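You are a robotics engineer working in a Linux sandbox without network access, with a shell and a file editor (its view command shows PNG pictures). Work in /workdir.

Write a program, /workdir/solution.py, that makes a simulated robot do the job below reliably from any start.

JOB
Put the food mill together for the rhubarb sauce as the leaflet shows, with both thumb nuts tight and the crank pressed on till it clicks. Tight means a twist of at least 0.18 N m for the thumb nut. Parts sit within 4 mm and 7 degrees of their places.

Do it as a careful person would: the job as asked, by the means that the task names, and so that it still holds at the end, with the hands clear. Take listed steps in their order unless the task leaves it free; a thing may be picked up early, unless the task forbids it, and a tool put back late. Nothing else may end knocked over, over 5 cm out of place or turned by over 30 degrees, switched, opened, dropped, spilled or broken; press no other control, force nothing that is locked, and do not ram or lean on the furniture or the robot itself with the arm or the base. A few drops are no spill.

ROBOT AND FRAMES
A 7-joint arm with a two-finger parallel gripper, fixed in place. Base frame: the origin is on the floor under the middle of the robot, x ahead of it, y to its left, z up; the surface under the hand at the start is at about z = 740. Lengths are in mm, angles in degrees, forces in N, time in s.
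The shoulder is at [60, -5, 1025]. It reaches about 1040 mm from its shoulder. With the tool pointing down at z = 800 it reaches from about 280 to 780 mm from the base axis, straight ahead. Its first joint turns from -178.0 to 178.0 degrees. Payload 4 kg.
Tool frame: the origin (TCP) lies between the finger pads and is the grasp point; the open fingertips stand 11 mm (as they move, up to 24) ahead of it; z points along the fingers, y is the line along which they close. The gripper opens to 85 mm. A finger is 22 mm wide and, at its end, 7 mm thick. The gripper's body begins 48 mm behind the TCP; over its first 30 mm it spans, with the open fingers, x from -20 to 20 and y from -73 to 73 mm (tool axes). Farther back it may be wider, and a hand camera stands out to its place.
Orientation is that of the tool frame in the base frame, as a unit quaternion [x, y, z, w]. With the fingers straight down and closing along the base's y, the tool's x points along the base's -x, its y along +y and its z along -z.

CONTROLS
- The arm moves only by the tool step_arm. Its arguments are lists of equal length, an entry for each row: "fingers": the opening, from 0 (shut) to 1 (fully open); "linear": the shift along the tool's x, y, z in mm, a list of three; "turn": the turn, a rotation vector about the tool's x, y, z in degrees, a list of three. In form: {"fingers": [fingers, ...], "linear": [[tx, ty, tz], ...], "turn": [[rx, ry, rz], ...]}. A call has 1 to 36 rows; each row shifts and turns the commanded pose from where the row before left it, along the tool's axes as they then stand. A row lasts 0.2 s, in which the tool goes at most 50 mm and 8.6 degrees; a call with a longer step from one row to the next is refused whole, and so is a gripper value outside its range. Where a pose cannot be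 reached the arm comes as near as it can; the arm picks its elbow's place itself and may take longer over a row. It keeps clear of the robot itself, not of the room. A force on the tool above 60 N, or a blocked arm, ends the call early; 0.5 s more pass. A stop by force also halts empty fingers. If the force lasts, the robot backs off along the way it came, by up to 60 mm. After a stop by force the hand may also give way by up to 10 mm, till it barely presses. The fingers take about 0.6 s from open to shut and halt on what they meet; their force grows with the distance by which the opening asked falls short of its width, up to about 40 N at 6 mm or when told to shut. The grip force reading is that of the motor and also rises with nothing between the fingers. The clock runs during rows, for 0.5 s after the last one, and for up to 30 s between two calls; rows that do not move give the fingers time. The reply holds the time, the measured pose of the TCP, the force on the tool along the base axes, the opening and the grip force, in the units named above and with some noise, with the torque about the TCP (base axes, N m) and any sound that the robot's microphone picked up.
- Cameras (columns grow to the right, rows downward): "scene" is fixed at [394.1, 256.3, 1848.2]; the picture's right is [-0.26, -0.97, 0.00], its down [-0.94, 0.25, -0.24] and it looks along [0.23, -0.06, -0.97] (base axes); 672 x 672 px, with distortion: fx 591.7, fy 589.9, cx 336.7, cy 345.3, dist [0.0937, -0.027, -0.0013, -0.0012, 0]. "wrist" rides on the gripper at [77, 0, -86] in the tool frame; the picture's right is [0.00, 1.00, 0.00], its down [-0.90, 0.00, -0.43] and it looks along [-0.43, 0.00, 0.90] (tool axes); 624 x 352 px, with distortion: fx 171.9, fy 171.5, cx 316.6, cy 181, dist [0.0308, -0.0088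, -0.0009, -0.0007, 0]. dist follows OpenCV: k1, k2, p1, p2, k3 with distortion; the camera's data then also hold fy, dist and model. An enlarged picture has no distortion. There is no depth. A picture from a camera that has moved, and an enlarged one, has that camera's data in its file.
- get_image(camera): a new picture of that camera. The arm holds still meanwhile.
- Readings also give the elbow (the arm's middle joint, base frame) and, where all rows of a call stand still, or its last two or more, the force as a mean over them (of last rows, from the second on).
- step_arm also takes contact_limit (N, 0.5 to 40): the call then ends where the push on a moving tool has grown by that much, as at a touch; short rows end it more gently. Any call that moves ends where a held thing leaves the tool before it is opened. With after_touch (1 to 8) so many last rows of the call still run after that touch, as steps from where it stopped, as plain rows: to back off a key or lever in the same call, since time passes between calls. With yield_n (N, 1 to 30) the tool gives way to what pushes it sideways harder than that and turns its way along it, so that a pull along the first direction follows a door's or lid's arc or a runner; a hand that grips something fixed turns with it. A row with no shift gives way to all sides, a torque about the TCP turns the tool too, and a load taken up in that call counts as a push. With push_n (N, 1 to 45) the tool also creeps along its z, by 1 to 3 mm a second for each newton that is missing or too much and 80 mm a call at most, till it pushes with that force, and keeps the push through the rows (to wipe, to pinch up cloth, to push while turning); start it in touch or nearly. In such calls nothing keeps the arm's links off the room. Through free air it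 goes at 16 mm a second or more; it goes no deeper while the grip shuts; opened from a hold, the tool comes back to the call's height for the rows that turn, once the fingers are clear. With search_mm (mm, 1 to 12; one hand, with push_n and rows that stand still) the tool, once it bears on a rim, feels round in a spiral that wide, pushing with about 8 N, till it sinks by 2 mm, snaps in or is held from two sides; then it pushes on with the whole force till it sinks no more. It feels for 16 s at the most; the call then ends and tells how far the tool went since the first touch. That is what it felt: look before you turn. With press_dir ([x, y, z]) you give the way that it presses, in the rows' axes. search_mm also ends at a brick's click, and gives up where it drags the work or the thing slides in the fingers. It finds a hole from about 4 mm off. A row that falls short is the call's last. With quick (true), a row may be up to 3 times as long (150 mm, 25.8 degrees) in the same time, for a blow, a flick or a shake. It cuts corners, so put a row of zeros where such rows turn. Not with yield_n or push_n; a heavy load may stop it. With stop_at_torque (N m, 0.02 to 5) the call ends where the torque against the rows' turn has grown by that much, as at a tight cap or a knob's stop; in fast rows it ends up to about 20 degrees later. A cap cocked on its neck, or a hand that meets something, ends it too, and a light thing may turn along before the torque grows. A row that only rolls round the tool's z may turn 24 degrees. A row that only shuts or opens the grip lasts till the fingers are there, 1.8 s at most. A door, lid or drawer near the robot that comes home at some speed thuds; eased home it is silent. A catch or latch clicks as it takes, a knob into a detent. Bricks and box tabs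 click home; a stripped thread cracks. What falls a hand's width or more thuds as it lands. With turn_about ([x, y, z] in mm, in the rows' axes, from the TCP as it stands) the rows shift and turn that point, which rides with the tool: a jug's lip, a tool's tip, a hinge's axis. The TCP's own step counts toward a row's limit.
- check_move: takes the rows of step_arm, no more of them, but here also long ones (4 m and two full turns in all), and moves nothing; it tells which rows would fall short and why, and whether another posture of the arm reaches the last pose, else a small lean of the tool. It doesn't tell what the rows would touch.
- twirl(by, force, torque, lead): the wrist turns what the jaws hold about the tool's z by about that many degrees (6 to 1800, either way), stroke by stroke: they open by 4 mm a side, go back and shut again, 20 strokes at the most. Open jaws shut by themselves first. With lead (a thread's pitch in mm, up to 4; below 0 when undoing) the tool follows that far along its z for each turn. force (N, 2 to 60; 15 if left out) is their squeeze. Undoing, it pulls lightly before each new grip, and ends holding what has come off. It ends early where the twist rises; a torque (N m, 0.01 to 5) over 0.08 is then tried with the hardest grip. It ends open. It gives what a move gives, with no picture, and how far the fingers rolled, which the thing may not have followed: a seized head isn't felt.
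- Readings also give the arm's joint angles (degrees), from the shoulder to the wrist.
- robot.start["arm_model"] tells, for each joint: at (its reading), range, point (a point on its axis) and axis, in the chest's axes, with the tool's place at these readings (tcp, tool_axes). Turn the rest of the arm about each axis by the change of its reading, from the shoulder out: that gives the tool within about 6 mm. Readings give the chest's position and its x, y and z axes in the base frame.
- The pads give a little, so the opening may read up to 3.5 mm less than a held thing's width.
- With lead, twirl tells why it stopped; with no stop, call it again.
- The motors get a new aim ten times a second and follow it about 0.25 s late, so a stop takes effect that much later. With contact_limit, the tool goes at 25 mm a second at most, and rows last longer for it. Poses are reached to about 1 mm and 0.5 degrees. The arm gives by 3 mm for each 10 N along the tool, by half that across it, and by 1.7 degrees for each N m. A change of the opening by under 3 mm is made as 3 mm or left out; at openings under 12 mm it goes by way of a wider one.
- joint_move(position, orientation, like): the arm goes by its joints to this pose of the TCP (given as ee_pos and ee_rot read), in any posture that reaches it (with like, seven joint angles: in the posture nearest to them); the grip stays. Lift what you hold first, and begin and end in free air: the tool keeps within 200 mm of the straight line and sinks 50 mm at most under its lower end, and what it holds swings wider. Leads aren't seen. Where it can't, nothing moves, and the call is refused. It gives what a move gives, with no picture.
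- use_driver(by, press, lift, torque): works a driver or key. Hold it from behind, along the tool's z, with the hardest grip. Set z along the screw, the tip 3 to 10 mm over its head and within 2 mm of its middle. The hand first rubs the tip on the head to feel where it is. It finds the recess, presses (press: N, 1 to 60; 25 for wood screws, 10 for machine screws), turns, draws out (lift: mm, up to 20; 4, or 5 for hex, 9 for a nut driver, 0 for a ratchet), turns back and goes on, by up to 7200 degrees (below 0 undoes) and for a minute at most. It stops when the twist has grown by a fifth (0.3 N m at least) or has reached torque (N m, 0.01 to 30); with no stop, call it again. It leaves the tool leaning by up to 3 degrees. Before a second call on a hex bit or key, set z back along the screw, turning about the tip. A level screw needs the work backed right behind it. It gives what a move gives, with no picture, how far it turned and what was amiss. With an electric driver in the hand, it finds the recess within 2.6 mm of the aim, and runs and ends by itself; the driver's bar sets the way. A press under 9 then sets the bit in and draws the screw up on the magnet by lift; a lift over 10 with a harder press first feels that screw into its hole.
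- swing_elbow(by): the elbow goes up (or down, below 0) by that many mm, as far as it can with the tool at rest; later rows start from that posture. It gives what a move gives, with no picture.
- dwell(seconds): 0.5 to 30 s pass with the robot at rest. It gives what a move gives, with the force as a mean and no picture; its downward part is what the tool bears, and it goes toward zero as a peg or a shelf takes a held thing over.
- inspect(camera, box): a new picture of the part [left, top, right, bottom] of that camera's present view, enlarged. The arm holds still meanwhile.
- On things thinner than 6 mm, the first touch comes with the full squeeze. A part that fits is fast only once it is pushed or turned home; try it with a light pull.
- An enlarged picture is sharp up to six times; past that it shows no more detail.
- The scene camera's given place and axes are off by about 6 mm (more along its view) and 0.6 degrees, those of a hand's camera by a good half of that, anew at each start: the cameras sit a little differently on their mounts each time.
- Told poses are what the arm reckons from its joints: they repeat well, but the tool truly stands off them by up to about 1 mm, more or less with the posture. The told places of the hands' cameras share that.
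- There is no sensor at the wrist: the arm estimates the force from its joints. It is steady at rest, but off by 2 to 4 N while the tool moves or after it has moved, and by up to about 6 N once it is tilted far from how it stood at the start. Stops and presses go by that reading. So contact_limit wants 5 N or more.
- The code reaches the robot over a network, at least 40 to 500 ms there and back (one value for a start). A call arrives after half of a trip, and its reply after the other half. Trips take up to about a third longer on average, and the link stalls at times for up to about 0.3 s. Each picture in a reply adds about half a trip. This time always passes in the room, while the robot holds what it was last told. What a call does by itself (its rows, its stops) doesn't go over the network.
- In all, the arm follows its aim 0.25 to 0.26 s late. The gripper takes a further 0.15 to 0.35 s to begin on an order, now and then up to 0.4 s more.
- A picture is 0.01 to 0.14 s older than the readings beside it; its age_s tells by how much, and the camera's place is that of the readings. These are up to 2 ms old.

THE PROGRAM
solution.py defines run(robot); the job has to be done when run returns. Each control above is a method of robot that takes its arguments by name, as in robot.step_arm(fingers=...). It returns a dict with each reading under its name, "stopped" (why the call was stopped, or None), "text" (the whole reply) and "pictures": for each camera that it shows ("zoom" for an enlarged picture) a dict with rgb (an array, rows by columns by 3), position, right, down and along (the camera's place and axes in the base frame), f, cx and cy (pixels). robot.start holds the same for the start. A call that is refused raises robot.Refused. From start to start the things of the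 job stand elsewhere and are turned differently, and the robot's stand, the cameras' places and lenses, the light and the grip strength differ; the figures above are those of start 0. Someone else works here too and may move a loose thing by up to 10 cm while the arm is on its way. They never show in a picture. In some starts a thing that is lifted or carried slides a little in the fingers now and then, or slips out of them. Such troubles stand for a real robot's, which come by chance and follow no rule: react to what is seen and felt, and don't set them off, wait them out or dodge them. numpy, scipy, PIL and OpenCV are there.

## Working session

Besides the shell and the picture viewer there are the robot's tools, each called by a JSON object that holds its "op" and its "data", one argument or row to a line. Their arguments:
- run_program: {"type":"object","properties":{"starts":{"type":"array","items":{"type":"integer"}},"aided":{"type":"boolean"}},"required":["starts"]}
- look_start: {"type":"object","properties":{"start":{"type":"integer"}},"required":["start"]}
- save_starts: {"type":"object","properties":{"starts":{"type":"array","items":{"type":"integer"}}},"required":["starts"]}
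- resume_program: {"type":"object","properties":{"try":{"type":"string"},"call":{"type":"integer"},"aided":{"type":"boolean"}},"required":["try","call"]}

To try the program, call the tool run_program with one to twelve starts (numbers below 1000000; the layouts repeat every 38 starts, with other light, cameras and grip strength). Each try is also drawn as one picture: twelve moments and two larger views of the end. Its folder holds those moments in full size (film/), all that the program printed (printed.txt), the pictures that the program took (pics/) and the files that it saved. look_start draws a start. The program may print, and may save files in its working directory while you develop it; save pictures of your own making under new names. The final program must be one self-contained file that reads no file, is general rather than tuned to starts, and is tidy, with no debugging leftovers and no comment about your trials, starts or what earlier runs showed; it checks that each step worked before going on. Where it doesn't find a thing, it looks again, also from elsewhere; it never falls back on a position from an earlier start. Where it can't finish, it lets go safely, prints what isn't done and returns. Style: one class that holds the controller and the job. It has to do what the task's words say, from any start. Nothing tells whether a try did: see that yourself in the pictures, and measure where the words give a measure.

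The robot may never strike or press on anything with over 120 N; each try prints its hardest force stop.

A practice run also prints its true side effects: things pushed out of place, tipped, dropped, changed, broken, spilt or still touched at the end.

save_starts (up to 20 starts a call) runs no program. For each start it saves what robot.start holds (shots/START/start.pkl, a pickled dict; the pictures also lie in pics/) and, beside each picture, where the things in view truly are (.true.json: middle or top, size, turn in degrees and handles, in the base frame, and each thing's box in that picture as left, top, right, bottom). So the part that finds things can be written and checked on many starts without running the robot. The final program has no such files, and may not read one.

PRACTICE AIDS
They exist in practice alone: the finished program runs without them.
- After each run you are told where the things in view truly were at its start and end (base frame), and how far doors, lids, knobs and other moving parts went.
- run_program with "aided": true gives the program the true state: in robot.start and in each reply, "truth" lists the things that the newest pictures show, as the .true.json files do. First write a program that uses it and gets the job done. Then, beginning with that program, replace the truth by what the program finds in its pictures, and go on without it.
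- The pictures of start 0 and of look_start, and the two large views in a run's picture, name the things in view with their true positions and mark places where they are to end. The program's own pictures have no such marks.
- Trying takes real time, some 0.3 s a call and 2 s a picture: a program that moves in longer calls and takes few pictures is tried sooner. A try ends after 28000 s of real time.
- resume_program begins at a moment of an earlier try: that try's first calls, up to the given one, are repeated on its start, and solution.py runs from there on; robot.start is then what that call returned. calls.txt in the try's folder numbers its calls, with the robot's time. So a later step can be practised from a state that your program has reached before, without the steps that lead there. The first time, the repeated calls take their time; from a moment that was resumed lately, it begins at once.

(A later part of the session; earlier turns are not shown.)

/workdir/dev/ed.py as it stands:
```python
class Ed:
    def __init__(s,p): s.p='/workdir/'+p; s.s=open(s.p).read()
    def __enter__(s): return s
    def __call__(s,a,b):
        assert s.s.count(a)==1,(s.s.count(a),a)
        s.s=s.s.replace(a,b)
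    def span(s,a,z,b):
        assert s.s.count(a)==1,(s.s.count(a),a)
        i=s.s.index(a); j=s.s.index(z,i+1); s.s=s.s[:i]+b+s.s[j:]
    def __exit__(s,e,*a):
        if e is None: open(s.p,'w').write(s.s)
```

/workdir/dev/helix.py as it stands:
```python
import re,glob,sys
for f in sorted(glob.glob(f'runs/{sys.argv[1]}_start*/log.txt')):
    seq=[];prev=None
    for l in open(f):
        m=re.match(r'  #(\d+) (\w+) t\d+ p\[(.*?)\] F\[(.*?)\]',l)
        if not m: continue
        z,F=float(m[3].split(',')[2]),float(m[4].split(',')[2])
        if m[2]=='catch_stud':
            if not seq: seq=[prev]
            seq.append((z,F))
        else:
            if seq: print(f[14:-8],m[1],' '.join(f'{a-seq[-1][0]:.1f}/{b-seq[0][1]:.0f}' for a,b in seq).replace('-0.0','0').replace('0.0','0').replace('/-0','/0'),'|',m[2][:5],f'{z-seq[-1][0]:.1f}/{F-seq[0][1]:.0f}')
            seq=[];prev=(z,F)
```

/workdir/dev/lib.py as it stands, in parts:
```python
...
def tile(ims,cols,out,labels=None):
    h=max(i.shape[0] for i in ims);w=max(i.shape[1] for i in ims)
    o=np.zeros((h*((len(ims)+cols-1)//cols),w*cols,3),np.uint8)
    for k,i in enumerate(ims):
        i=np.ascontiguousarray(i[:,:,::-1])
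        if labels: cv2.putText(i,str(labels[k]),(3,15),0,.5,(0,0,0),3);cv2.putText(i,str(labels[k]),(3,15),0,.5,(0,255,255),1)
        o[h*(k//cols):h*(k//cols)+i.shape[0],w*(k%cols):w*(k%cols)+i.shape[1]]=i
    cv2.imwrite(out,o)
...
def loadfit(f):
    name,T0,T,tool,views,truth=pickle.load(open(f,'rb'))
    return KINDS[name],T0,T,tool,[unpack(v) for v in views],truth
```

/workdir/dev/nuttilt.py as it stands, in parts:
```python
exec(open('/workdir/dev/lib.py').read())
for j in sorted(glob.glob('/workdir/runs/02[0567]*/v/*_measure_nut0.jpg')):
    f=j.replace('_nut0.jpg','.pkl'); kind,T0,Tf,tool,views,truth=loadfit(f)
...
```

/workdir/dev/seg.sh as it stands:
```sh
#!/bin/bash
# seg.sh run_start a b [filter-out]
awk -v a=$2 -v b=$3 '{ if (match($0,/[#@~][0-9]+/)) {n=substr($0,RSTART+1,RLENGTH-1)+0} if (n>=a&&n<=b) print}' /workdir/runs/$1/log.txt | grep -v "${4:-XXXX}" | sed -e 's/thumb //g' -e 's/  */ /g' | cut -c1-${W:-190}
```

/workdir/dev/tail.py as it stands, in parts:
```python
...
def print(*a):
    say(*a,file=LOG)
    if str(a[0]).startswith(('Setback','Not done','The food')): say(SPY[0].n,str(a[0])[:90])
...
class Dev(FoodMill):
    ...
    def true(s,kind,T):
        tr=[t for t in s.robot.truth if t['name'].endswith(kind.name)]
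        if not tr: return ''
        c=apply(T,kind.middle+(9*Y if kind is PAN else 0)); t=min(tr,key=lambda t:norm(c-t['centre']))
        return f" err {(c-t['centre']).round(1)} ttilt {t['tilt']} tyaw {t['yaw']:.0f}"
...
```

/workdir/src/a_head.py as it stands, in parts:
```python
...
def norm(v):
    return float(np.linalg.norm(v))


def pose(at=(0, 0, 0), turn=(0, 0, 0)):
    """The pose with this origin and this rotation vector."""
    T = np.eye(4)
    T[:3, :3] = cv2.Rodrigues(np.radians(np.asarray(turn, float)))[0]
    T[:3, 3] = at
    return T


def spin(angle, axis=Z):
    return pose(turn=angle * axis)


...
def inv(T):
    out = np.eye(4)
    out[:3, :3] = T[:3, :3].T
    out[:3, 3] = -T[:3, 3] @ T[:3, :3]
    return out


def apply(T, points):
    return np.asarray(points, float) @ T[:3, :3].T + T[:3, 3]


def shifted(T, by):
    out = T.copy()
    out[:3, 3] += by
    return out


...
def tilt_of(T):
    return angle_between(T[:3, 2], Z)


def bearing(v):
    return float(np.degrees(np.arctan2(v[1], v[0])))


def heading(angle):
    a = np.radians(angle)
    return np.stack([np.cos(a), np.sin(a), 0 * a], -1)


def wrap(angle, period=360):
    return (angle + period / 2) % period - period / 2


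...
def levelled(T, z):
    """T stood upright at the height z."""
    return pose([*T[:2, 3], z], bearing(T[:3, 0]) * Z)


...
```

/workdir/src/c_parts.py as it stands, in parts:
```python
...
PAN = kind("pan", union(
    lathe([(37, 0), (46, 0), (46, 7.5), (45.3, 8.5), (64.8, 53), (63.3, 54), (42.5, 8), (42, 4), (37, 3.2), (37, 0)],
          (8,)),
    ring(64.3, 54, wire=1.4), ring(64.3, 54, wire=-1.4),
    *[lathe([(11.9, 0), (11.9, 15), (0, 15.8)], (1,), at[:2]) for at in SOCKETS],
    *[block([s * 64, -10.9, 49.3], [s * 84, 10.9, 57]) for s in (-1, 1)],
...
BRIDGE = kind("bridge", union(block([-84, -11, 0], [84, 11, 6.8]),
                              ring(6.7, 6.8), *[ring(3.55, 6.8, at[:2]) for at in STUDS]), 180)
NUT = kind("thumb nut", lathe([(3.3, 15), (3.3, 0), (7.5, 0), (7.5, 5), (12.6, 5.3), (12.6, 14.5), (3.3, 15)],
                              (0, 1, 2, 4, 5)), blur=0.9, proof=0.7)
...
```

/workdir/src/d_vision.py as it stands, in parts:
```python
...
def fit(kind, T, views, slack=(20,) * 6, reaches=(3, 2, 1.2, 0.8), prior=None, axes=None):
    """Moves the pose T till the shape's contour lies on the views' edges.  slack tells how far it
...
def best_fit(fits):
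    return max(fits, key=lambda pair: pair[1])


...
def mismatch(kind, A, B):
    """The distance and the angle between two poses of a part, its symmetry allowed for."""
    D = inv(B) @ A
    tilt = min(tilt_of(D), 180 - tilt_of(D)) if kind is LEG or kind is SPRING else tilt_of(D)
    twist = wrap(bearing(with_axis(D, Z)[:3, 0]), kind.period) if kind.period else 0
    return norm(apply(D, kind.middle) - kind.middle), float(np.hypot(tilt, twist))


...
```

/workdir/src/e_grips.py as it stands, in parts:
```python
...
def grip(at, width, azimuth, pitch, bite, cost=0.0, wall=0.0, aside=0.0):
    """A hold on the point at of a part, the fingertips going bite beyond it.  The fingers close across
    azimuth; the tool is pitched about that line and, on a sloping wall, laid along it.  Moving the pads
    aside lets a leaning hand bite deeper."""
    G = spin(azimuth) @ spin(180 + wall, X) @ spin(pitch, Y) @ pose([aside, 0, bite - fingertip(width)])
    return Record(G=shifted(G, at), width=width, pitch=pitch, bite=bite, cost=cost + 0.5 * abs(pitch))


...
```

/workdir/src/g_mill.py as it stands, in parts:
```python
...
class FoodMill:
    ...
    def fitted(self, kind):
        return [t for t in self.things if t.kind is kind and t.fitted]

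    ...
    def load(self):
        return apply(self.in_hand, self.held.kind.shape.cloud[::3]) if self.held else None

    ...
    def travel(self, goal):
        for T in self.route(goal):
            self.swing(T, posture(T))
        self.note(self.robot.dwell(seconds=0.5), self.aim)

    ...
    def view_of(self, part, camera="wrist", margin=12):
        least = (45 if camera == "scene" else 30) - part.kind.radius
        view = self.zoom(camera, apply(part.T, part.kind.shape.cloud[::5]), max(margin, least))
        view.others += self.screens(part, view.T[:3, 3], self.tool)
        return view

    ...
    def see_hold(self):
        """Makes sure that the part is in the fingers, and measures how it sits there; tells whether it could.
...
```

```bash
cd /workdir && W=170 dev/seg.sh 028_start65 505 575 "swing" | sed 's/q\[[^]]*\]//' | cut -c1-150
```

```text
 ~506 truth new nut [601.0, -86.0, 756.0] -101.0 0
@509 measure nut share 0.88 at [ 547. -165.9 747.5] tilt 1.2 yaw 4.4 moved [10.1 4. ] err [ 0. 0.1 -0.5] ttilt 0 tyaw -86
 #510 set_fingers t786 p[560.8,-133.8,859.3] F[0.0,-1.0,-1.8] w36.9 g0.1 
 #514 reach_for t793 p[545.1,-157.4,767.7] F[-1.6,-2.7,-1.4] w36.9 g0.1  cont=9
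 #515 set_fingers t794 p[545.2,-157.3,767.8] F[-1.9,-2.7,-1.5] w25.3 g37.9 
 #516 set_fingers t796 p[545.2,-157.3,767.8] F[-1.9,-2.6,-1.5] w38.0 g0.1 
 #517 reach_for t797 p[549.7,-157.8,767.7] F[-0.3,-0.8,-0.1] w38.0 g0.1  cont=9
 #518 set_fingers t799 p[549.4,-157.6,767.4] F[0.0,-1.0,-0.1] w23.6 g37.9 
@518 pre nut share 0.93 at [ 547.5 -166.3 747.5] tilt 0.0 yaw -165.6 moved [0.6 0. ] err [ 0.5 -0.3 -0.5] ttilt 0 tyaw -86
 #519 rise t800 p[550.2,-157.8,799.8] F[-0.1,-0.9,-1.5] w23.6 g37.5 
@520 hold nut share 0.88 at [ 547.7 -166.2 779.4] tilt 0.0 yaw 163.4 moved [0.2 0. ] err [ 0.7 -0.2 -0.6] ttilt 0 tyaw -85
 in hand vs plan [ 0.45 -0. 0.11 0.03 0.05 -0.19] pitch 25 bite 4 lean 25
@528 mill bridge share 0.89 at [726.4 243.4 887.3] tilt 0.0 yaw 3.5 moved [2.5 0.2] err [1.4 0.4 1.3] ttilt 0 tyaw -177
@529 hold nut share 0.90 at [798.8 247.6 925.2] tilt 0.3 yaw -26.8 moved [0.2 0. ] err [-0.2 -0.4 0.2] ttilt 0 tyaw 85
 in hand vs plan [ 0.45 -0. -0.13 0.03 0.03 -0.1 ] pitch 25 bite 4 lean 25
 #530 insert t819 p[796.3,240.0,938.7] F[1.2,-0.5,-1.8] w23.6 g38.2 
 #531 insert t820 p[796.8,240.0,928.4] F[2.0,-0.4,-0.9] w23.6 g37.6  cont=8
 #532 catch_stud t823 p[797.5,240.3,927.2] F[1.8,0.8,-1.6] w23.6 g38.4 
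 #533 catch_stud t825 p[797.2,240.6,926.5] F[0.4,-0.1,-1.1] w23.6 g37.6 
 #534 catch_stud t827 p[797.6,240.3,926.1] F[1.4,-0.6,-2.6] w23.6 g37.9 
 #535 catch_stud t830 p[797.8,240.5,925.1] F[0.9,-0.3,-2.2] w23.6 g37.6 
 #536 catch_stud t832 p[798.0,240.8,924.1] F[1.6,-0.1,-1.9] w23.6 g38.1 
 #537 catch_stud t834 p[797.4,240.4,923.0] F[2.2,0.4,-1.6] w23.6 g37.7 
 #538 catch_stud t837 p[797.3,241.0,921.9] F[2.1,0.3,-0.7] w23.6 g37.6 
 #539 catch_stud t839 p[797.6,240.7,921.4] F[1.6,0.2,-1.5] w23.6 g38.0 
 #540 catch_stud t842 p[797.6,240.3,921.3] F[0.7,-0.2,-1.0] w23.6 g38.2 
 #541 catch_stud t844 p[798.3,240.6,921.2] F[1.5,-0.4,0.8] w23.6 g37.9 
 #542 catch_stud t846 p[798.0,240.3,921.2] F[1.3,-0.4,1.2] w23.6 g37.3 
 #543 catch_stud t847 p[797.0,240.8,921.2] F[2.2,0.1,1.0] w23.6 g37.8 
 ~544 truth new mill pan [717.0, 251.0, 861.0] 3.0 0
 ~544 truth new sieve disc [716.0, 242.0, 841.0] 90.0 0
 ~544 truth new mill paddle [715.0, 242.0, 878.0] -178.0 0
 ~544 truth new mill spring [714.0, 242.0, 871.0] 175.0 0
 ~544 truth new mill bridge [716.0, 243.0, 887.0] -177.0 0
@544 hold nut share 0.89 at [801. 248.9 900.5] tilt 0.0 yaw -26.3 moved [0.7 0. ] err [ 0. -0.1 -0.5] ttilt 1 tyaw 86
 in hand vs plan [ 0.46 -0.01 0.53 0.04 0.02 -0.11] pitch 25 bite 4 lean 25
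 #545 twist t850 p[793.1,250.8,921.2] F[-0.5,-2.3,2.2] w23.6 g37.3 
 #546 set_fingers t852 p[792.7,250.8,921.3] F[-0.4,-1.3,-1.7] w36.9 g0.0  heard: thud
 #547 twist t855 p[796.8,240.8,918.5] F[3.3,0.5,-2.2] w36.9 g0.1 
 #548 rise t856 p[796.7,240.8,950.7] F[0.8,-0.3,-2.6] w36.9 g0.1 
 ~552 truth new nut [839.0, 283.0, 747.0] 13.0 180
@555 measure nut share 0.22 at [800.1 246.9 902.3] tilt 11.8 yaw -25.2 moved [ 1.2 11.8] err [-38.9 -36.1 155.3] ttilt 180 tyaw 13
@555 measure nut share 0.45 at [805.8 246.5 902.6] tilt 65.6 yaw 16.8 moved [ 5.6 65.6] err [-33.2 -36.5 155.6] ttilt 180 tyaw 13
@563 measure bridge share 0.72 at [723.7 243.5 885.2] tilt 0.0 yaw 2.7 moved [2.7 0.7] err [ 0.7 0.5 -0.8] ttilt 0 tyaw -177
@563 measure paddle share 0.92 at [722.7 242.8 877.3] tilt 0.0 yaw 2.6 moved [2. 0.4] err [ 0.7 -0.2 0.3] ttilt 0 tyaw -177
@570 measure nut share 0.30 at [788.7 242.9 914. ] tilt 17.3 yaw -32.5 moved [14.7 17.3] err [-50.3 -40.1 167. ] ttilt 180 tyaw 13
@570 measure nut share 0.54 at [812.5 247.9 902. ] tilt 98.0 yaw 16.1 moved [17. 80.9] err [-26.5 -35.1 155. ] ttilt 180 tyaw 13
Setback: the nut does not sit in its place
 #571 rise t892 p[723.0,269.4,1018.8] F[0.4,-1.4,-2.5] w36.9 g0.0 
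== begin 9 nut call 571 rt 983 cpu 63
```

```bash
cd /workdir && cat > /tmp/p.py <<'EOF'
exec(open('/workdir/dev/lib.py').read())
ims=[]
for n in ('0528_mill','0529_hold','0544_hold'):
    kind,T0,Tf,tool,views,truth=loadfit(f'/workdir/runs/028_start65/v/{n}.pkl')
    print(n,tool[:3,3],tool[:3,0],tool[:3,2],[(t['name'][5:],t['centre'],t['tilt']) for t in truth])
    ims.append(cv2.resize(views[0].rgb,(500,int(500*views[0].rgb.shape[0]/views[0].rgb.shape[1]))))
tile(ims,3,'/tmp/a.jpg')
EOF
python /tmp/p.py; python dev/helix.py 028 2>&1 | cut -c1-200 | head -40
```

```text
0528_mill [795.  239.8 945.4] [0.41 0.81 0.42] [ 0.19  0.38 -0.91] [('stand', [724.0, 243.0, 755.0], 0), ('leg', [666.0, 206.0, 794.0], 0), ('leg', [787.0, 212.0, 794.0], 0), ('leg', [720.0, 313.0, 794.0], 0), (' bowl', [724.0, 243.0, 775.0], 0), ('pan', [723.0, 252.0, 861.0], 0), (' disc', [725.0, 242.0, 840.0], 0), ('paddle', [726.0, 242.0, 877.0], 0), ('spring', [725.0, 243.0, 871.0], 0), ('bridge', [725.0, 243.0, 886.0], 0), (' nut', [799.0, 247.0, 925.0], 0), (' nut', [601.0, -86.0, 756.0], 0), ('crank', [690.0, -35.0, 760.0], 81), ('mill leaflet', [950.0, 176.0, 873.0], 0), ('parts board', [650.0, -5.0, 750.0], 0), ('pan board', [639.0, 523.0, 751.0], 0)]
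0529_hold [795.  239.8 945.4] [0.41 0.81 0.42] [ 0.19  0.38 -0.91] [('stand', [724.0, 243.0, 755.0], 0), ('leg', [666.0, 206.0, 794.0], 0), ('leg', [787.0, 212.0, 794.0], 0), ('leg', [720.0, 313.0, 794.0], 0), (' bowl', [724.0, 243.0, 775.0], 0), ('pan', [723.0, 252.0, 861.0], 0), (' disc', [725.0, 242.0, 840.0], 0), ('paddle', [726.0, 242.0, 877.0], 0), ('spring', [725.0, 243.0, 871.0], 0), ('bridge', [725.0, 243.0, 886.0], 0), (' nut', [799.0, 248.0, 925.0], 0), (' nut', [601.0, -86.0, 756.0], 0), ('crank', [690.0, -35.0, 760.0], 81), ('mill leaflet', [950.0, 176.0, 873.0], 0), ('parts board', [650.0, -5.0, 750.0], 0), ('pan board', [639.0, 523.0, 751.0], 0)]
0544_hold [797.  240.8 921.2] [0.4  0.81 0.42] [ 0.19  0.38 -0.91] [('stand', [724.0, 243.0, 755.0], 0), ('leg', [662.0, 205.0, 795.0], 5), ('leg', [783.0, 211.0, 795.0], 5), ('leg', [717.0, 313.0, 795.0], 5), (' bowl', [724.0, 243.0, 775.0], 0), ('pan', [717.0, 251.0, 861.0], 0), (' disc', [716.0, 242.0, 841.0], 0), ('paddle', [715.0, 242.0, 878.0], 0), ('spring', [714.0, 242.0, 871.0], 0), ('bridge', [716.0, 243.0, 887.0], 0), (' nut', [801.0, 249.0, 901.0], 1), (' nut', [601.0, -86.0, 756.0], 0), ('crank', [690.0, -35.0, 760.0], 81), ('mill leaflet', [950.0, 176.0, 873.0], 0), ('parts board', [650.0, -5.0, 750.0], 0), ('pan board', [639.0, 523.0, 751.0], 0)]
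114 502 4.2/0 2.8/-2 2.1/-3 1.5/-2 1.7/-2 0/-3 0.1/-3 0/-2 0/0 0/1 0/1 | twist -0.3/3
114 751 3.0/0 3.5/-2 1.4/-1 1.1/-1 0.3/-1 0.3/2 0.2/3 0/3 | twist -0.4/1
119 558 4.2/0 3.5/1 3.2/-1 1.7/0 -0.1/0 -0.3/0 -0.4/3 -0.5/3 0/3 | twist -0.3/2
119 708 4.8/0 5.1/0 3.3/2 3.3/1 2.7/2 0.3/0 0.2/2 0.2/4 0/4 | twist -0.1/6
23 496 4.8/0 4.3/1 4.2/1 2.5/1 1.3/1 0.5/0 0.2/1 0.2/4 0/3 | twist -0.2/2
23 641 3.0/0 2.6/0 1.7/0 0.3/-2 0.6/0 -0.1/1 0/0 | twist -0.4/1
27 539 2.0/0 0.1/-3 0.1/-1 0/-2 -0.1/2 0/2 | twist -0.4/1
27 731 2.8/0 2.0/0 1.2/-2 -0.1/-3 -0.2/-2 -0.3/2 0/1 | twist -0.3/2
58 642 4.7/0 4.2/0 3.8/-1 2.8/0 1.6/-1 1.1/0 0.6/1 0.4/1 0.2/1 0.2/2 0/2 | twist -0.7/2
58 858 5.2/0 4.8/0 3.3/-1 2.9/0 1.3/-1 -0.1/-3 0.2/-1 0.1/3 0/2 | twist -0.5/2
59 544 5.1/0 3.8/-1 3.2/-2 3.1/-2 1.3/-3 0.7/-1 0/0 0/2 0/4 0/4 | twist -0.4/2
59 694 5.7/0 5.6/1 4.5/0 3.8/-1 2.9/0 2.2/0 1.0/-1 0.3/-2 0.3/-1 0/1 0/2 0/3 0/3 | twist -0.3/4
60 515 4.1/0 4.1/-1 2.4/1 0.1/-2 0.5/-2 0.2/-1 0/0 0/3 0/3 | twist -0.2/0
60 682 4.5/0 4.0/-1 2.9/-2 2.4/-1 1.2/-1 0.1/-1 0/2 -0.1/4 0/4 | twist -0.3/1
61 486 5.3/0 4.3/0 3.0/0 2.3/0 0.4/-1 0.2/0 0.1/0 0/3 0/3 | twist -0.2/4
61 652 3.8/0 3.3/0 3.2/0 2.4/1 1.4/0 0.7/0 0.3/0 0.2/0 0.1/2 0.1/2 0.1/4 0/3 | twist -0.2/4
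62 475 4.3/0 4.1/-2 3.0/-2 1.4/-2 0.6/-4 0.1/-2 -0.1/0 0/3 0/3 | twist -0.3/2
62 622 4.6/0 3.5/0 3.4/0 2.2/1 0.8/-2 0.3/0 0.1/2 0.1/3 0/3 | twist -0.4/3
63 480 5.8/0 5.7/-2 4.3/-2 3.8/-2 1.9/-3 1.4/-2 0.4/-2 0/0 0/2 0/2 | twist -0.4/-0
63 632 4.6/0 4.8/2 4.3/1 3.8/1 2.6/1 2.1/0 1.9/-1 0.9/1 0.8/0 0.3/1 0.1/3 0/4 | twist -0.1/4
64 488 4.4/0 3.8/-1 2.9/-2 3.3/-1 2.3/1 1.4/-2 0.9/-2 0.2/0 0.2/0 0.2/0 0/3 0/3 | twist -0.3/2
64 646 4.3/0 3.6/-1 3.1/0 0.6/-3 0/-2 0/-2 0.1/3 0/2 | rise 31.8/-0
64 720 5.2/0 4.2/-1 3.9/0 2.0/0 0.5/-2 0.4/0 0.3/2 0/0 | twist -0.1/1
65 545 7.2/0 6.0/-1 5.3/0 4.9/-2 3.9/-1 2.9/-1 1.8/-1 0.7/0 0.2/-1 0.1/0 0/2 0/2 0/2 | twist 0.0/3
65 620 4.0/0 3.2/-2 2.9/-1 1.4/-2 0.1/-1 0.4/0 0.1/2 0/2 | twist -0.2/2
```

View /tmp/a.jpg

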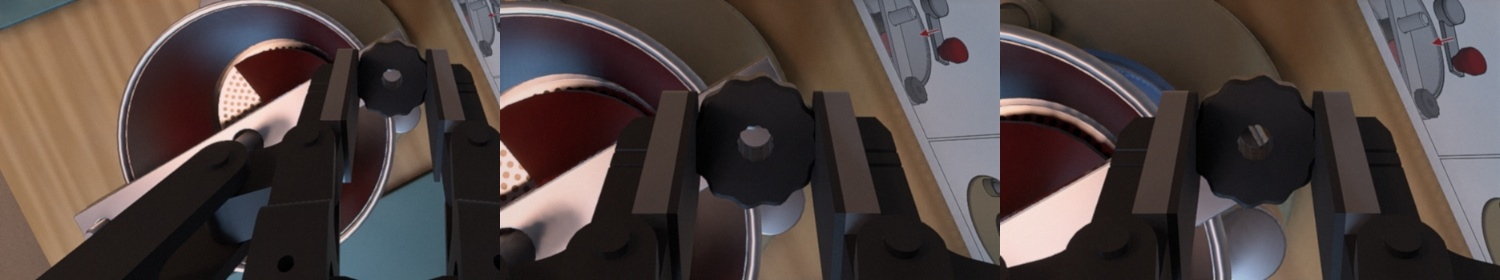

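```bash
cd /workdir && cat > dev/millcheck.py <<'EOF'
exec(open('/workdir/dev/lib.py').read())
rng=np.random.default_rng(0); n=0; bad=[0,0]
def chk(kind,T0,view):
    trials=[(T0,(1.5,1,0.8))]+[(T0@pose(a),(5,3,2,1.2,0.8)) for a in [0*X,*(8*heading(np.arange(0,360,60)))]]
    T,share=best_fit(fit(kind,T,[view],(5,5,1,.001,.001,3),r) for T,r in trials)
    T=levelled(T,T0[2,3]); return max(mismatch(kind,T,T0)),share
for j in sorted(glob.glob('/workdir/runs/02[78]*/v/*_mill_*0.jpg')):
    f=j.split('_mill_')[0]+'_mill.pkl'; kind,T0,Tf,tool,views,truth=loadfit(f)
    if kind is not BRIDGE and rng.random()>.25: continue
    old=max(mismatch(kind,levelled(Tf,T0[2,3]),T0)); d,sh=chk(kind,T0,views[0]); n+=1
    m=[chk(kind,Tf@pose(9*heading(a)),views[0]) for a in (0,180,90,225)] if kind is BRIDGE else [(9,0)]
    if (d>2.5 or sh<.5) or min(m)[0]<4.5: print(f[14:-9],kind.name,f'old {old:.1f} new {d:.1f} {sh:.2f}',np.round(m,2).tolist(),flush=True)
print(n)
EOF
time python dev/millcheck.py
```

```text
027_start21/v/0859 bridge old 0.5 new 7.9 0.83 [[1.44, 0.71], [0.13, 0.84], [9.0, 0.72], [7.44, 0.81]]
027_start24/v/0847 bridge old 0.2 new 7.3 0.95 [[9.01, 0.89], [0.16, 0.9], [8.41, 0.89], [7.44, 0.95]]
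027_start26/v/0878 bridge old 0.9 new 7.1 0.71 [[0.16, 0.63], [1.32, 0.74], [9.77, 0.74], [7.45, 0.73]]
027_start81/v/0755 bridge old 2.5 new 8.4 0.76 [[12.0, 0.81], [1.89, 0.8], [10.14, 0.76], [7.86, 0.8]]
027_start92/v/1075 bridge old 0.5 new 7.7 0.93 [[0.12, 0.8], [0.88, 0.96], [9.17, 0.77], [9.11, 0.85]]
027_start93/v/0878 bridge old 1.0 new 7.0 0.76 [[9.15, 0.87], [0.52, 0.76], [10.07, 0.7], [9.02, 0.78]]
027_start93/v/1251 bridge old 0.5 new 5.6 0.85 [[7.9, 0.83], [0.08, 0.88], [9.69, 0.82], [6.98, 0.88]]
028_start114/v/0903 bridge old 0.3 new 7.3 0.68 [[0.18, 0.71], [6.83, 0.61], [8.96, 0.67], [7.76, 0.61]]
028_start27/v/0883 bridge old 1.2 new 7.9 0.77 [[8.99, 0.77], [9.0, 0.77], [9.0, 0.77], [7.07, 0.64]]
028_start60/v/0848 bridge old 1.5 new 7.9 0.90 [[9.02, 0.85], [0.19, 0.9], [8.99, 0.84], [9.01, 0.84]]
028_start61/v/0823 bridge old 0.9 new 7.9 0.93 [[0.23, 0.85], [1.57, 0.79], [9.0, 0.82], [7.68, 0.73]]
028_start64/v/0895 bridge old 0.2 new 10.4 0.92 [[8.99, 0.85], [8.99, 0.85], [10.18, 0.95], [6.41, 0.91]]
128
real	1m18.323s
user	1m17.425s
sys	0m0.498s
```

```bash
cd /workdir && cat > dev/millcheck.py <<'EOF'
exec(open('/workdir/dev/lib.py').read())
rows=[]
def chk(kind,T0,view,multi):
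    trials=[(T0,(1.5,1,0.8))]+[(T0@pose(a),(5,3,2,1.2,0.8)) for a in [0*X,*(8*heading(np.arange(0,360,60)))][:7 if multi else 1]]
    T,share=best_fit(fit(kind,T,[view],(5,5,1,.001,.001,3),r) for T,r in trials)
    T=levelled(T,T0[2,3]); return mismatch(kind,T,T0)[0],share
for j in sorted(glob.glob('/workdir/runs/02[678]*/v/*_mill_bridge0.jpg')):
    f=j.split('_mill_')[0]+'_mill.pkl'; kind,T0,Tf,tool,views,truth=loadfit(f)
    if norm((tool-Tf)[:2,3])<40: continue
    t=[t for t in truth if t['name']=='mill pan'][0]; B=levelled(Tf,T0[2,3]); P=B@pose(-57*Z)
    if abs(wrap(bearing(P[:3,0])-t['yaw']))>90: P=P@spin(180)
    v=views[0]; v.others=[(o,Q) for o,Q in v.others if len(o.cones)!=len(PAN.shape.cones)]+[(BRIDGE.shape,B)]
    d,sh=chk(PAN,P,v,1)
    m=[chk(PAN,P@pose(8*heading(a)),v,1) for a in (0,180,90,225)]
    rows.append([d,sh,min(m)[0]])
    if (d>2.5 or sh<.45) or min(m)[0]<5: print(f[14:-9],f'new {d:.1f} {sh:.2f}',np.round(m,2).tolist(),flush=True)
print(len(rows),np.percentile(rows,[0,10,50,90,100],axis=0))
EOF
time python dev/millcheck.py
```

```text
027_start24/v/0683 new 0.8 0.80 [[7.75, 0.8], [8.31, 0.8], [8.84, 0.82], [4.49, 0.67]]
80 [[0.05 0.64 4.49]
 [0.34 0.68 6.69]
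 [0.72 0.77 7.28]
 [1.28 0.84 7.67]
 [2.42 0.89 7.96]]
real	1m49.835s
user	1m46.601s
sys	0m0.391s
```

```bash
cd /workdir && python - <<'EOF'
import sys; sys.path.insert(0,'/workdir/dev')
from ed import Ed
with Ed('src/g_mill.py') as e:
    e('''    def load(self):
        return apply(self.in_hand, self.held.kind.shape.cloud[::3]) if self.held else None
''','''    def load(self):
        """Points of the held part; if it was not seen where it should be, in every way that it may have swung."""
        if not self.held:
            return None
        return np.concatenate([apply(PADS @ spin(swing, Y) @ inv(PADS) @ self.in_hand, self.held.kind.shape.cloud[::3])
                               for swing in ([0] if self.held.sure else range(-90, 91, 30))])
''')
    e('''    def holding(self):
''','''    def pan_pushed_aside(self):
        """Whether the pan has given way on its legs, as it does when a nut comes down beside its stud."""
        pan = self.fitted(PAN)[0]
        view = self.view_of(pan)
        view.doubt = 0.01
        T, share = best_fit(fit(PAN, shifted(pan.T, aside), [view], (5, 5, 1, 0.001, 0.001, 3), (5, 3, 2, 1.2, 0.8))
                            for aside in [0 * X, *8 * heading(np.arange(0, 360, 60))])
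        return share > 0.5 and norm((T - pan.T)[:2, 3]) > 4.5

    def holding(self):
''')
    e('''self.tool @ pose(14 * Z), kind.radius < 20''','''self.tool @ PADS, kind.radius < 20''')
    e('''        if share < 0.45 or kind is NUT and abs((inv(self.tool) @ T @ part.grip.G)[2, 3]) > 2.5:
            return False
        part.T, self.in_hand = T, inv(self.tool) @ T
        return True
''','''        part.sure = share > 0.45 and (kind is not NUT or abs((inv(self.tool) @ T @ part.grip.G)[2, 3]) < 2.5)
        if part.sure:
            part.T, self.in_hand = T, inv(self.tool) @ T
        return part.sure
''')
    e('''self.travel(shifted(goals[index], 35 * Z) @ inv(self.in_hand))''','''self.travel(shifted(goals[index], min(25 + part.kind.radius, 70) * Z) @ inv(self.in_hand))''')
    e('''        return self.see_hold()

    def insert''','''        return self.see_hold() and not self.pan_pushed_aside()

    def insert''')
with Ed('src/c_parts.py') as e:
    e('''CAMERA_BOX = ''','''PADS = pose(14 * Z)
CAMERA_BOX = ''')
with Ed('dev/tail.py') as e:
    e("('check_mill',0),","('check_mill',0),('pan_pushed_aside',0),")
EOF
W=170 dev/seg.sh 028_start64 615 705 "swing" | sed 's/q\[[^]]*\]//' | cut -c1-140
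```

```text
@615 measure nut share 0.85 at [ 437.1 -182. 755.9] tilt 2.4 yaw 1.9 moved [2. 9.7] err [ 0.1 0. -0.1] ttilt 0 tyaw 140
 #616 set_fingers t986 p[434.2,-128.9,851.9] F[0.8,-0.7,1.8] w37.2 g0.1 
 #620 reach_for t997 p[437.8,-181.6,776.1] F[0.5,0.2,2.5] w37.2 g0.0  cont=9
 #621 set_fingers t998 p[437.8,-181.6,776.2] F[0.5,0.3,2.9] w25.6 g44.2 
 #622 set_fingers t1000 p[437.8,-181.5,776.2] F[0.6,0.2,2.5] w38.4 g0.1 
 #623 reach_for t1001 p[438.0,-181.2,776.1] F[0.3,0.4,0.5] w38.4 g0.0  cont=9
 #624 set_fingers t1002 p[438.1,-181.1,776.2] F[-0.1,0.0,1.2] w23.9 g44.5 
@624 pre nut share 0.85 at [ 437.7 -182.2 755.9] tilt 0.0 yaw -88.1 moved [0.6 0. ] err [ 0.7 -0.2 -0.1] ttilt 0 tyaw 140
 #625 rise t1004 p[437.9,-181.6,808.4] F[0.1,0.8,-0.6] w23.9 g44.7 
@626 hold nut share 0.86 at [ 438. -181.6 788.4] tilt 0.2 yaw -110.7 moved [0.2 0. ] err [ 1. -0.6 0.4] ttilt 0 tyaw 139
 in hand vs plan [ 0.07 0.02 -0.34 -0.11 0.06 -0.25] pitch 0 bite 6 lean 0
@634 mill bridge share 0.82 at [627.8 202.5 886.1] tilt 0.0 yaw 43.5 moved [0.8 0.1] err [0.8 0.5 0.1] ttilt 0 tyaw -137
@635 hold nut share 0.84 at [573.5 151.7 925.6] tilt 0.0 yaw -91.6 moved [0.3 0. ] err [0.5 0.7 0.6] ttilt 0 tyaw 158
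 in hand vs plan [ 0.07 0.03 -0.05 -0.11 0.07 -0.25] pitch 0 bite 6 lean 0
 #636 insert t1018 p[573.6,151.8,939.2] F[1.3,-1.1,0.6] w23.9 g44.9 
 #637 insert t1019 p[574.3,151.9,928.7] F[0.0,0.5,1.2] w23.9 g44.9  cont=8
 #638 catch_stud t1021 p[575.1,152.2,928.0] F[0.6,0.2,0.3] w23.9 g44.9 
 #639 catch_stud t1024 p[575.6,152.0,927.5] F[0.8,0.0,1.5] w23.9 g44.6 
 #640 catch_stud t1026 p[575.3,152.1,925.0] F[1.7,1.5,-1.8] w23.6 g44.5 
 #641 catch_stud t1028 p[574.7,151.8,924.4] F[0.0,-0.4,-0.8] w23.6 g45.3 
 #642 catch_stud t1031 p[574.9,151.7,924.4] F[0.0,-0.6,-0.3] w23.6 g44.5 
 #643 catch_stud t1033 p[575.3,151.9,924.5] F[-0.3,-0.5,4.0] w23.6 g44.8 
 #644 catch_stud t1034 p[574.0,152.5,924.4] F[0.4,-0.5,3.7] w23.6 g45.0 
@645 hold nut share 0.79 at [574. 152.6 901.1] tilt 0.2 yaw -91.7 moved [3. 0.] err [-2. 0.6 -1.9] ttilt 0 tyaw 155
 in hand vs plan [ 0.07 0.03 -0.05 -0.11 0.07 -0.25] pitch 0 bite 6 lean 0
Setback: the nut did not go in
 #646 rise t1036 p[574.2,152.0,956.2] F[0.8,0.1,1.1] w23.6 g45.4 
== begin 10 nut call 646 rt 1333 cpu 48
@656 measure bridge share 0.76 at [628.2 202.1 885.4] tilt 0.0 yaw 44.2 moved [0.6 0.7] err [ 0.2 0.1 -0.6] ttilt 0 tyaw -136
@656 measure paddle share 0.91 at [629. 201. 877.7] tilt 0.0 yaw 42.2 moved [2. 1.9] err [ 1. 0. -0.3] ttilt 0 tyaw -138
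@662 mill bridge share 0.87 at [628.1 202.4 886.6] tilt 0.0 yaw 43.9 moved [1.2 0.3] err [0.1 0.4 0.6] ttilt 0 tyaw -136
@663 hold nut share 0.81 at [575.2 151.3 921.9] tilt 0.1 yaw 29.1 moved [3.4 0. ] err [ 1.2 -0.7 -3.1] ttilt 2 tyaw -84
 in hand vs plan [ 0.07 0.03 -0.05 -0.11 0.07 -0.25] pitch 0 bite 6 lean 0
@669 hold nut share 0.84 at [ 570.4 -145.9 787.3] tilt 0.0 yaw 0.2 moved [3.2 0. ] err [ 0.4 -1.9 -2.7] ttilt 2 tyaw -113
 in hand vs plan [ 0.07 0.03 -0.05 -0.11 0.07 -0.25] pitch 0 bite 6 lean 0
 #670 set_down t1068 p[570.6,-145.6,776.7] F[0.2,-0.6,0.8] w23.6 g44.8  cont=7
 #671 set_fingers t1070 p[570.6,-145.6,776.7] F[0.3,-0.5,0.8] w36.9 g0.0 
 #672 rise t1071 p[570.6,-146.1,809.0] F[0.0,-0.8,1.0] w36.9 g0.0 
Setback: the nut slid in the fingers on its way
 #673 rise t1072 p[570.8,-145.7,840.7] F[-0.5,-1.0,0.0] w36.9 g0.1 
== begin 10 nut call 673 rt 1384 cpu 49
 ~676 truth new nut [570.0, -144.0, 756.0] -112.0 0
@681 measure bridge share 0.81 at [628. 202. 885.4] tilt 0.0 yaw 44.1 moved [0.4 0.2] err [ 0. 0. -0.6] ttilt 0 tyaw -136
@681 measure paddle share 0.93 at [629.1 201.2 877.7] tilt 0.0 yaw 42.2 moved [0.5 0.1] err [ 1.1 0.2 -0.3] ttilt 0 tyaw -138
@688 measure nut share 0.87 at [ 570.7 -144. 756.1] tilt 1.2 yaw -4.5 moved [1.6 1.2] err [ 0.7 -0. 0.1] ttilt 0 tyaw -112
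 #689 set_fingers t1092 p[567.1,-177.0,858.9] F[0.2,-0.1,0.7] w36.9 g0.1 
 #693 reach_for t1103 p[570.9,-143.6,776.8] F[0.2,-1.6,2.2] w36.9 g0.0  cont=9
 #694 set_fingers t1104 p[570.8,-143.6,776.8] F[0.1,-1.4,2.4] w24.3 g44.9 
 #695 set_fingers t1106 p[570.8,-143.6,776.8] F[0.1,-1.7,2.2] w38.0 g0.0 
 #696 reach_for t1106 p[570.8,-143.8,776.7] F[0.5,-0.7,2.4] w38.0 g0.0  cont=9
 #697 set_fingers t1108 p[570.8,-143.8,776.9] F[0.5,-0.9,2.6] w24.9 g44.1 
 #698 set_fingers t1109 p[570.8,-143.8,776.9] F[0.4,-0.8,2.4] w37.6 g0.0 
 #699 reach_for t1110 p[570.9,-144.1,776.5] F[1.8,-1.0,1.3] w37.6 g0.0  cont=9
 #700 set_fingers t1111 p[570.9,-144.0,776.4] F[1.8,-0.7,1.3] w23.6 g45.0 
@700 pre nut share 0.86 at [ 571.1 -144.3 756.1] tilt 0.0 yaw -94.5 moved [0.5 0. ] err [ 1.1 -0.3 0.1] ttilt 0 tyaw -112
 #701 rise t1113 p[571.1,-143.3,808.3] F[0.0,-1.1,0.4] w23.6 g44.8 
@702 hold nut share 0.85 at [ 571.3 -143.3 787. ] tilt 0.0 yaw -89.4 moved [1. 0.] err [ 0.3 -0.3 -0. ] ttilt 0 tyaw -113
 in hand vs plan [ 0.19 -0.02 1.02 0.11 0.01 -0.02] pitch 0 bite 6 lean 0
```

```bash
cd /workdir && cat > dev/nuthold.py <<'EOF'
exec(open('/workdir/dev/lib.py').read())
n=0
for j in sorted(glob.glob('/workdir/runs/02[5678]*/v/*_hold_nut0.jpg')):
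    f=j.replace('_nut0.jpg','.pkl'); kind,T0,Tf,tool,views,truth=loadfit(f)
    c=apply(T0,kind.middle); t=[t for t in truth if t['name'].endswith('nut') and norm(c-t['centre'])<15]
    if not t: continue
    t=t[0]; n+=1
    fits=[fit(kind,shifted(T0,-s*Z),views,(0.03,0.05,2,0.2,0.3,1),(3,2,1.2,.8,.5),T0,tool@PADS) for s in (0,4,8)]
    fits.append(fit(kind,T0,views,(0.03,0.05,2,0.2,0.3,1),(1,.8,.5),T0,tool@PADS))
    sl=[(inv(tool)@T-inv(tool)@T0)[2,3] for T,_ in fits]; true=(t['centre']-c)@tool[:3,:3]
    b=max(range(3),key=lambda i:fits[i][1]+.02*(i==0))
    if abs(sl[b])>1.5 or norm(true)>2.6: print(f[14:-9],'true',true.round(1),'tt',t['tilt'],f'{tilt_of(T0):.0f}',' '.join(f'{s:.1f}/{x[1]:.2f}' for s,x in zip(sl,fits)))
print(n)
EOF
python dev/nuthold.py
```

```text
025_start80/v/0627 true [-1.4  0.1  0.6] tt 0 0 -1.5/0.83 3.0/0.39 6.1/0.46 -1.5/0.83
025_start81/v/0711 true [ 1.1  0.1 -2.5] tt 89 90 -1.7/0.72 -1.7/0.71 -1.7/0.71 -0.8/0.68
025_start81/v/0764 true [2.1 0.5 2.6] tt 4 0 4.8/0.88 3.4/0.68 3.4/0.68 1.2/0.42
025_start81/v/0782 true [ 2.  -0.3 -2. ] tt 3 0 0.0/0.89 0.0/0.89 0.0/0.89 -0.0/0.88
025_start81/v/0798 true [ 2.   0.  -2.3] tt 1 0 -0.4/0.82 -0.4/0.82 -0.4/0.82 -0.3/0.81
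025_start83/v/0714 true [ 0.7  0.  -3.6] tt 0 0 -2.9/0.88 5.7/0.47 6.2/0.45 -1.1/0.60
025_start84/v/0724 true [-0.5  0.2 -3.6] tt 1 0 -3.7/0.86 3.4/0.41 3.4/0.43 0.1/0.32
025_start86/v/0506 true [-0.9 -0.3 -2.4] tt 0 0 -3.2/0.88 1.0/0.43 1.1/0.43 -0.7/0.50
025_start86/v/0522 true [-1.9 -0.  -3.4] tt 1 0 -4.0/0.86 -3.9/0.85 -0.3/0.35 -0.5/0.36
025_start86/v/0729 true [-2.4  0.6  1.6] tt 0 0 -1.0/0.71 3.3/0.28 6.9/0.42 -0.9/0.71
025_start87/v/0645 true [-1.7 -0.2  2. ] tt 0 0 0.4/0.78 6.9/0.27 10.9/0.29 0.4/0.78
026_start88/v/0499 true [ 3.  -0.4 -1. ] tt 0 0 3.0/0.81 3.0/0.81 3.0/0.81 0.9/0.39
026_start88/v/0658 true [-3.   0.6  0.1] tt 0 0 -3.7/0.69 4.3/0.43 4.3/0.43 -1.0/0.33
026_start89/v/0717 true [-2.9  0.3 -0.4] tt 2 0 -3.3/0.80 4.6/0.46 6.4/0.47 -0.2/0.36
026_start89/v/0787 true [0.4 0.2 1.8] tt 90 91 2.1/0.76 2.1/0.76 9.2/0.27 0.8/0.72
026_start89/v/0811 true [ 0.5 -0.3  1.1] tt 90 88 1.6/0.91 1.7/0.91 5.8/0.43 1.1/0.91
026_start89/v/0856 true [ 1.3 -0.4  2. ] tt 0 0 3.5/0.88 3.5/0.88 3.5/0.88 1.0/0.45
026_start89/v/0893 true [-5.1  0.2 -1.9] tt 5 0 -0.1/0.37 2.6/0.26 4.6/0.30 -0.1/0.37
026_start89/v/0899 true [-4.5 -0.  -1.6] tt 5 0 0.4/0.33 0.4/0.33 4.5/0.21 0.4/0.33
026_start91/v/0568 true [-0.7  0.4  0. ] tt 1 0 -1.6/0.87 -1.6/0.87 -1.7/0.87 -1.6/0.87
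026_start91/v/0663 true [0.7 0.5 0.5] tt 2 0 1.9/0.82 1.9/0.82 7.9/0.36 1.8/0.82
026_start91/v/0827 true [-5.1 -0.1  2.1] tt 0 0 -0.5/0.44 2.0/0.47 5.8/0.36 0.1/0.46
026_start92/v/0735 true [ 0.3 -1.1  2.1] tt 1 0 2.8/0.89 2.8/0.89 2.8/0.89 0.8/0.51
026_start93/v/0693 true [4.1 0.7 0.7] tt 0 0 4.9/0.74 4.9/0.74 4.9/0.74 -0.2/0.16
026_start94/v/0686 true [ 1.9 -0.5 -0.9] tt 3 0 3.2/0.81 3.2/0.81 3.3/0.82 0.4/0.40
026_start95/v/0495 true [-0.9  0.3  3. ] tt 0 0 -0.1/0.80 -0.1/0.80 9.9/0.45 -0.1/0.80
026_start95/v/0504 true [-0.8  0.   3.2] tt 5 0 1.0/0.90 1.0/0.90 8.9/0.33 0.9/0.90
027_start22/v/0665 true [ 0.1 -0.  -3.4] tt 0 0 -2.5/0.83 5.8/0.35 5.8/0.35 -2.4/0.83
027_start22/v/0673 true [-0.  -0.2 -9.7] tt 0 0 0.6/0.38 0.6/0.38 5.8/0.19 0.6/0.38
027_start23/v/0486 true [-1.5  0.8 -0.9] tt 0 0 -1.7/0.82 1.0/0.37 6.5/0.39 -1.4/0.82
027_start23/v/0646 true [-2.7  0.1 -0. ] tt 1 0 -0.8/0.80 -0.8/0.80 -0.8/0.80 -0.8/0.80
027_start24/v/0677 true [-1.7 -0.8  1.9] tt 0 0 0.4/0.85 0.4/0.85 8.1/0.33 0.4/0.85
027_start25/v/0667 true [-0.3  0.1  1.4] tt 0 0 1.5/0.86 1.5/0.86 10.2/0.43 1.5/0.86
027_start26/v/0645 true [-3.8 -0.1  1. ] tt 0 0 -2.8/0.63 2.9/0.37 6.6/0.36 -0.0/0.39
027_start26/v/0663 true [-4.  -0.2  1. ] tt 3 0 -3.3/0.68 3.8/0.42 5.0/0.44 -0.7/0.38
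027_start26/v/0669 true [-3.8  0.3  0.2] tt 3 0 -3.3/0.67 3.5/0.38 3.6/0.38 0.5/0.27
027_start81/v/0511 true [-0.7 -0.1 -2.9] tt 0 0 -2.7/0.87 5.4/0.43 5.4/0.43 -1.1/0.55
027_start81/v/0685 true [ 0.4 -0.  -2.7] tt 0 0 -2.9/0.88 5.3/0.42 5.3/0.42 -2.0/0.78
027_start81/v/0693 true [-0.1  0.3 -2.7] tt 0 0 -2.2/0.86 5.5/0.34 6.0/0.42 -2.2/0.86
027_start85/v/0487 true [0.4 0.5 2.8] tt 47 47 2.3/0.91 2.3/0.91 8.5/0.42 1.1/0.81
027_start85/v/0683 true [-2.3 -0.2  1.6] tt 0 0 -1.4/0.82 6.5/0.57 6.5/0.57 -1.4/0.82
027_start93/v/0653 true [-0.9  0.7 -1.1] tt 0 0 -1.7/0.81 5.7/0.41 5.8/0.42 -1.6/0.81
027_start93/v/0866 true [-1.   0.1  2.4] tt 90 87 2.3/0.83 2.4/0.83 5.6/0.56 1.6/0.72
027_start93/v/0922 true [-2.   1.2  2.3] tt 16 0 0.7/0.68 0.8/0.68 7.5/0.37 -0.1/0.61
027_start93/v/0997 true [-1.  -0.5  1.3] tt 90 91 1.8/0.78 2.0/0.78 8.8/0.29 0.4/0.71
028_start27/v/0538 true [-1.8 -0.   2.2] tt 0 0 0.4/0.83 0.4/0.83 0.4/0.83 0.4/0.83
028_start59/v/0669 true [ 0.3 -0.1  1.3] tt 0 0 1.8/0.85 1.8/0.85 1.8/0.85 1.8/0.85
028_start64/v/0645 true [2.  0.5 1.1] tt 0 0 3.0/0.78 3.0/0.79 3.0/0.78 0.2/0.42
028_start64/v/0663 true [ 1.2 -0.7  0.2] tt 2 0 3.4/0.81 3.4/0.81 3.4/0.81 -0.0/0.38
028_start64/v/0669 true [ 1.9 -0.4  0.5] tt 2 0 3.2/0.84 3.3/0.84 3.3/0.83 1.2/0.55
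028_start65/v/0499 true [ 0.9  0.7 -2.6] tt 1 0 -0.9/0.87 -0.9/0.87 -0.9/0.87 -0.4/0.86
352
```

```bash
cd /workdir && W=170 dev/seg.sh 028_start59 236 287 "swing" | sed 's/q\[[^]]*\]//' | cut -c1-140;  W=170 dev/seg.sh 028_start62 735 790 "swing" | sed 's/q\[[^]]*\]//' | cut -c1-140
```

```text
@239 measure pan share 0.76 at [604.4 678.1 783.4] tilt 0.1 yaw -180.0 moved [1.2 0.1] err [ 0.4 0.1 -0.6] ttilt 0 tyaw -180
 #240 set_fingers t430 p[517.9,595.4,924.2] F[-1.2,-0.5,-0.6] w16.5 g0.1 
 #244 reach_for t442 p[572.0,623.0,800.0] F[-0.9,-2.1,1.0] w16.5 g0.0  cont=9
 #245 set_fingers t444 p[572.2,623.0,800.4] F[-0.4,-2.4,1.5] w4.9 g39.8 
@245 pre pan share 0.65 at [604.5 678.4 783.4] tilt 0.0 yaw -180.0 moved [0.3 0. ] err [ 0.5 0.4 -0.6] ttilt 0 tyaw -180
 #246 rise t446 p[572.6,623.3,832.4] F[-1.3,-0.9,-1.9] w4.9 g40.2 
@247 hold pan share 0.66 at [604.5 677.7 813.7] tilt 1.2 yaw -179.9 moved [1.6 1.2] err [ 0.6 -1.3 -1.2] ttilt 1 tyaw -180
 in hand vs plan [ 0.47 0.96 1.45 -0.21 0.89 -0.55] pitch 0 bite 14 lean 24
@255 mill stand share 0.63 at [622.6 286. 755.1] tilt 0.0 yaw 55.8 moved [0.3 0.4] err [ 0.6 -0. 0.1] ttilt 0 tyaw 175
@256 hold pan share 0.51 at [623.6 285.6 888.2] tilt 1.5 yaw 174.2 moved [3.8 2. ] err [-0.3 -2.4 -0.6] ttilt 1 tyaw 178
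 in hand vs plan [ 0.5 1.38 3.76 -1.46 2.41 -0. ] pitch 0 bite 14 lean 24
 #257 insert t464 p[586.3,234.0,906.2] F[-0.5,-0.6,-2.0] w4.9 g39.4 
 #258 insert t465 p[586.3,234.1,897.9] F[-1.0,-0.3,-2.5] w4.9 g39.8  cont=8
 #259 feel_in t468 p[586.6,233.5,893.6] F[-1.4,-0.1,-0.7] w4.9 g39.9  cont=7 stopped in row 10: the force on the tool changed by as much as 
 #260 feel_in t469 p[585.8,232.8,895.1] F[-1.1,0.0,-3.3] w4.9 g40.1 
 #261 feel_in t473 p[585.8,233.6,887.8] F[-1.8,-1.1,1.9] w4.9 g39.8  cont=8 stopped in row 13: the force on the tool changed by as much as w
 #262 feel_in t474 p[587.7,233.5,890.8] F[-1.3,-1.1,3.1] w4.9 g40.0 
 #263 feel_in t477 p[587.7,232.9,884.1] F[-2.7,-2.2,7.6] w5.7 g40.6  cont=8
 #264 set_fingers t480 p[587.3,232.5,886.2] F[-0.5,-1.3,0.3] w14.9 g0.2 
 #265 let_go t482 p[578.0,216.8,919.0] F[-0.8,-0.7,-0.1] w14.9 g0.1 
 ~268 truth new mill pan [616.0, 277.0, 865.0] 179.0 7
@271 measure pan share 0.74 at [616.8 285.8 865.4] tilt 6.7 yaw 179.0 moved [7.2 7.6] err [ 0.7 -0.2 -0.1] ttilt 7 tyaw 179
@279 measure stand share 0.68 at [622.6 286. 755.4] tilt 0.0 yaw 54.4 moved [0.5 1. ] err [0.6 0. 0.4] ttilt 0 tyaw 175
@286 measure pan share 0.69 at [617.4 286. 864.6] tilt 5.5 yaw 178.8 moved [6.1 7.1] err [ 1.3 0. -0.8] ttilt 7 tyaw 179
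Setback: the pan does not sit in its place
 #287 rise t526 p[664.5,220.2,1058.4] F[-0.8,-0.7,-1.2] w14.9 g0.1 
== begin 4 pan call 287 rt 582 cpu 41
@741 measure crank share 0.80 at [ 542. -240.6 756.4] tilt 1.8 yaw 172.8 moved [0.7 2.4] err [ 0. -0.6 0.4] ttilt 0 tyaw 173
 #742 set_fingers t1383 p[483.4,-213.5,874.5] F[-0.2,-0.2,0.2] w36.8 g0.1 
 #746 reach_for t1391 p[564.6,-243.7,771.1] F[-1.7,-0.8,1.2] w34.0 g0.2  cont=9 stopped in row 10: the force on the tool changed by as much 
 #747 reach_for t1392 p[563.9,-243.5,782.5] F[-0.5,-1.2,-0.9] w34.0 g0.2 
@747 take crank share 0.84 at [ 541.8 -240.3 756.4] tilt 1.8 yaw 172.8 moved [0.3 0. ] err [-0.2 -0.3 0.4] ttilt 0 tyaw 173
Setback: the hand met something on its way to the crank
 #748 rise t1394 p[564.1,-239.5,815.1] F[-1.7,-0.4,0.2] w34.0 g0.1 
== begin 11 crank call 748 rt 1813 cpu 57
@757 measure bridge share 0.83 at [544.7 200.2 885.1] tilt 0.0 yaw -7.6 moved [0.2 0. ] err [ 0.7 0.2 -0.9] ttilt 0 tyaw 172
@757 measure paddle share 0.92 at [544.9 199.6 877.5] tilt 0.0 yaw -5.0 moved [0.1 0. ] err [-0.1 -0.4 -0.5] ttilt 0 tyaw 175
@764 measure crank share 0.77 at [ 542.1 -240.5 756.9] tilt 1.8 yaw 172.7 moved [0.6 0.2] err [ 0.1 -0.5 0.9] ttilt 0 tyaw 173
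 #765 set_fingers t1419 p[483.0,-212.6,874.5] F[-0.7,-0.7,-0.4] w34.0 g0.0 
 #769 reach_for t1428 p[564.7,-243.4,771.1] F[-3.9,-0.1,9.0] w34.4 g1.2  cont=9
 #770 set_fingers t1430 p[566.2,-242.1,772.1] F[-1.9,1.2,10.0] w22.1 g39.1 
@770 pre crank share 0.84 at [ 542.2 -240.6 756.9] tilt 1.8 yaw 172.7 moved [0.1 0. ] err [ 0.2 -0.6 0.9] ttilt 0 tyaw 173
 #771 rise t1431 p[564.3,-239.1,799.0] F[-2.2,-1.6,-0.7] w22.1 g38.8 
@772 hold crank share 0.72 at [ 541.7 -237.1 784.8] tilt 1.0 yaw 175.0 moved [0.9 2.7] err [ 1.7 -0.1 0.8] ttilt 0 tyaw 175
 in hand vs plan [-0.22 0.02 3.82 -0.01 1.47 -2.4 ] pitch 0 bite 7 lean 2
@779 mill bridge share 0.92 at [544.8 200. 884.6] tilt 0.0 yaw -7.7 moved [0.6 0.1] err [ 0.8 -0. -1.4] ttilt 0 tyaw 172
@780 hold crank share 0.70 at [523.4 202.1 957.2] tilt 0.3 yaw 172.8 moved [0.2 0.5] err [2.4 0.1 1.2] ttilt 1 tyaw 173
 in hand vs plan [-0.24 0.02 3.9 -0.01 1.22 -2.78] pitch 0 bite 7 lean 1
 #781 insert t1447 p[545.6,199.5,965.5] F[-0.7,-0.2,0.8] w22.1 g38.5 
 #782 insert t1448 p[545.7,199.6,957.5] F[-1.3,-1.0,1.5] w22.1 g38.3  cont=8
 #783 feel_in t1452 p[545.7,199.4,944.1] F[-2.3,0.2,5.8] w22.1 g38.8  cont=7
 #784 set_fingers t1454 p[545.6,199.5,944.1] F[-2.3,-0.5,1.1] w34.4 g0.0 
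 #785 rise t1456 p[545.4,199.8,974.1] F[-0.5,-0.9,0.0] w34.4 g0.1 
 ~788 truth new mill crank [522.0, 202.0, 929.0] 172.0 0
```

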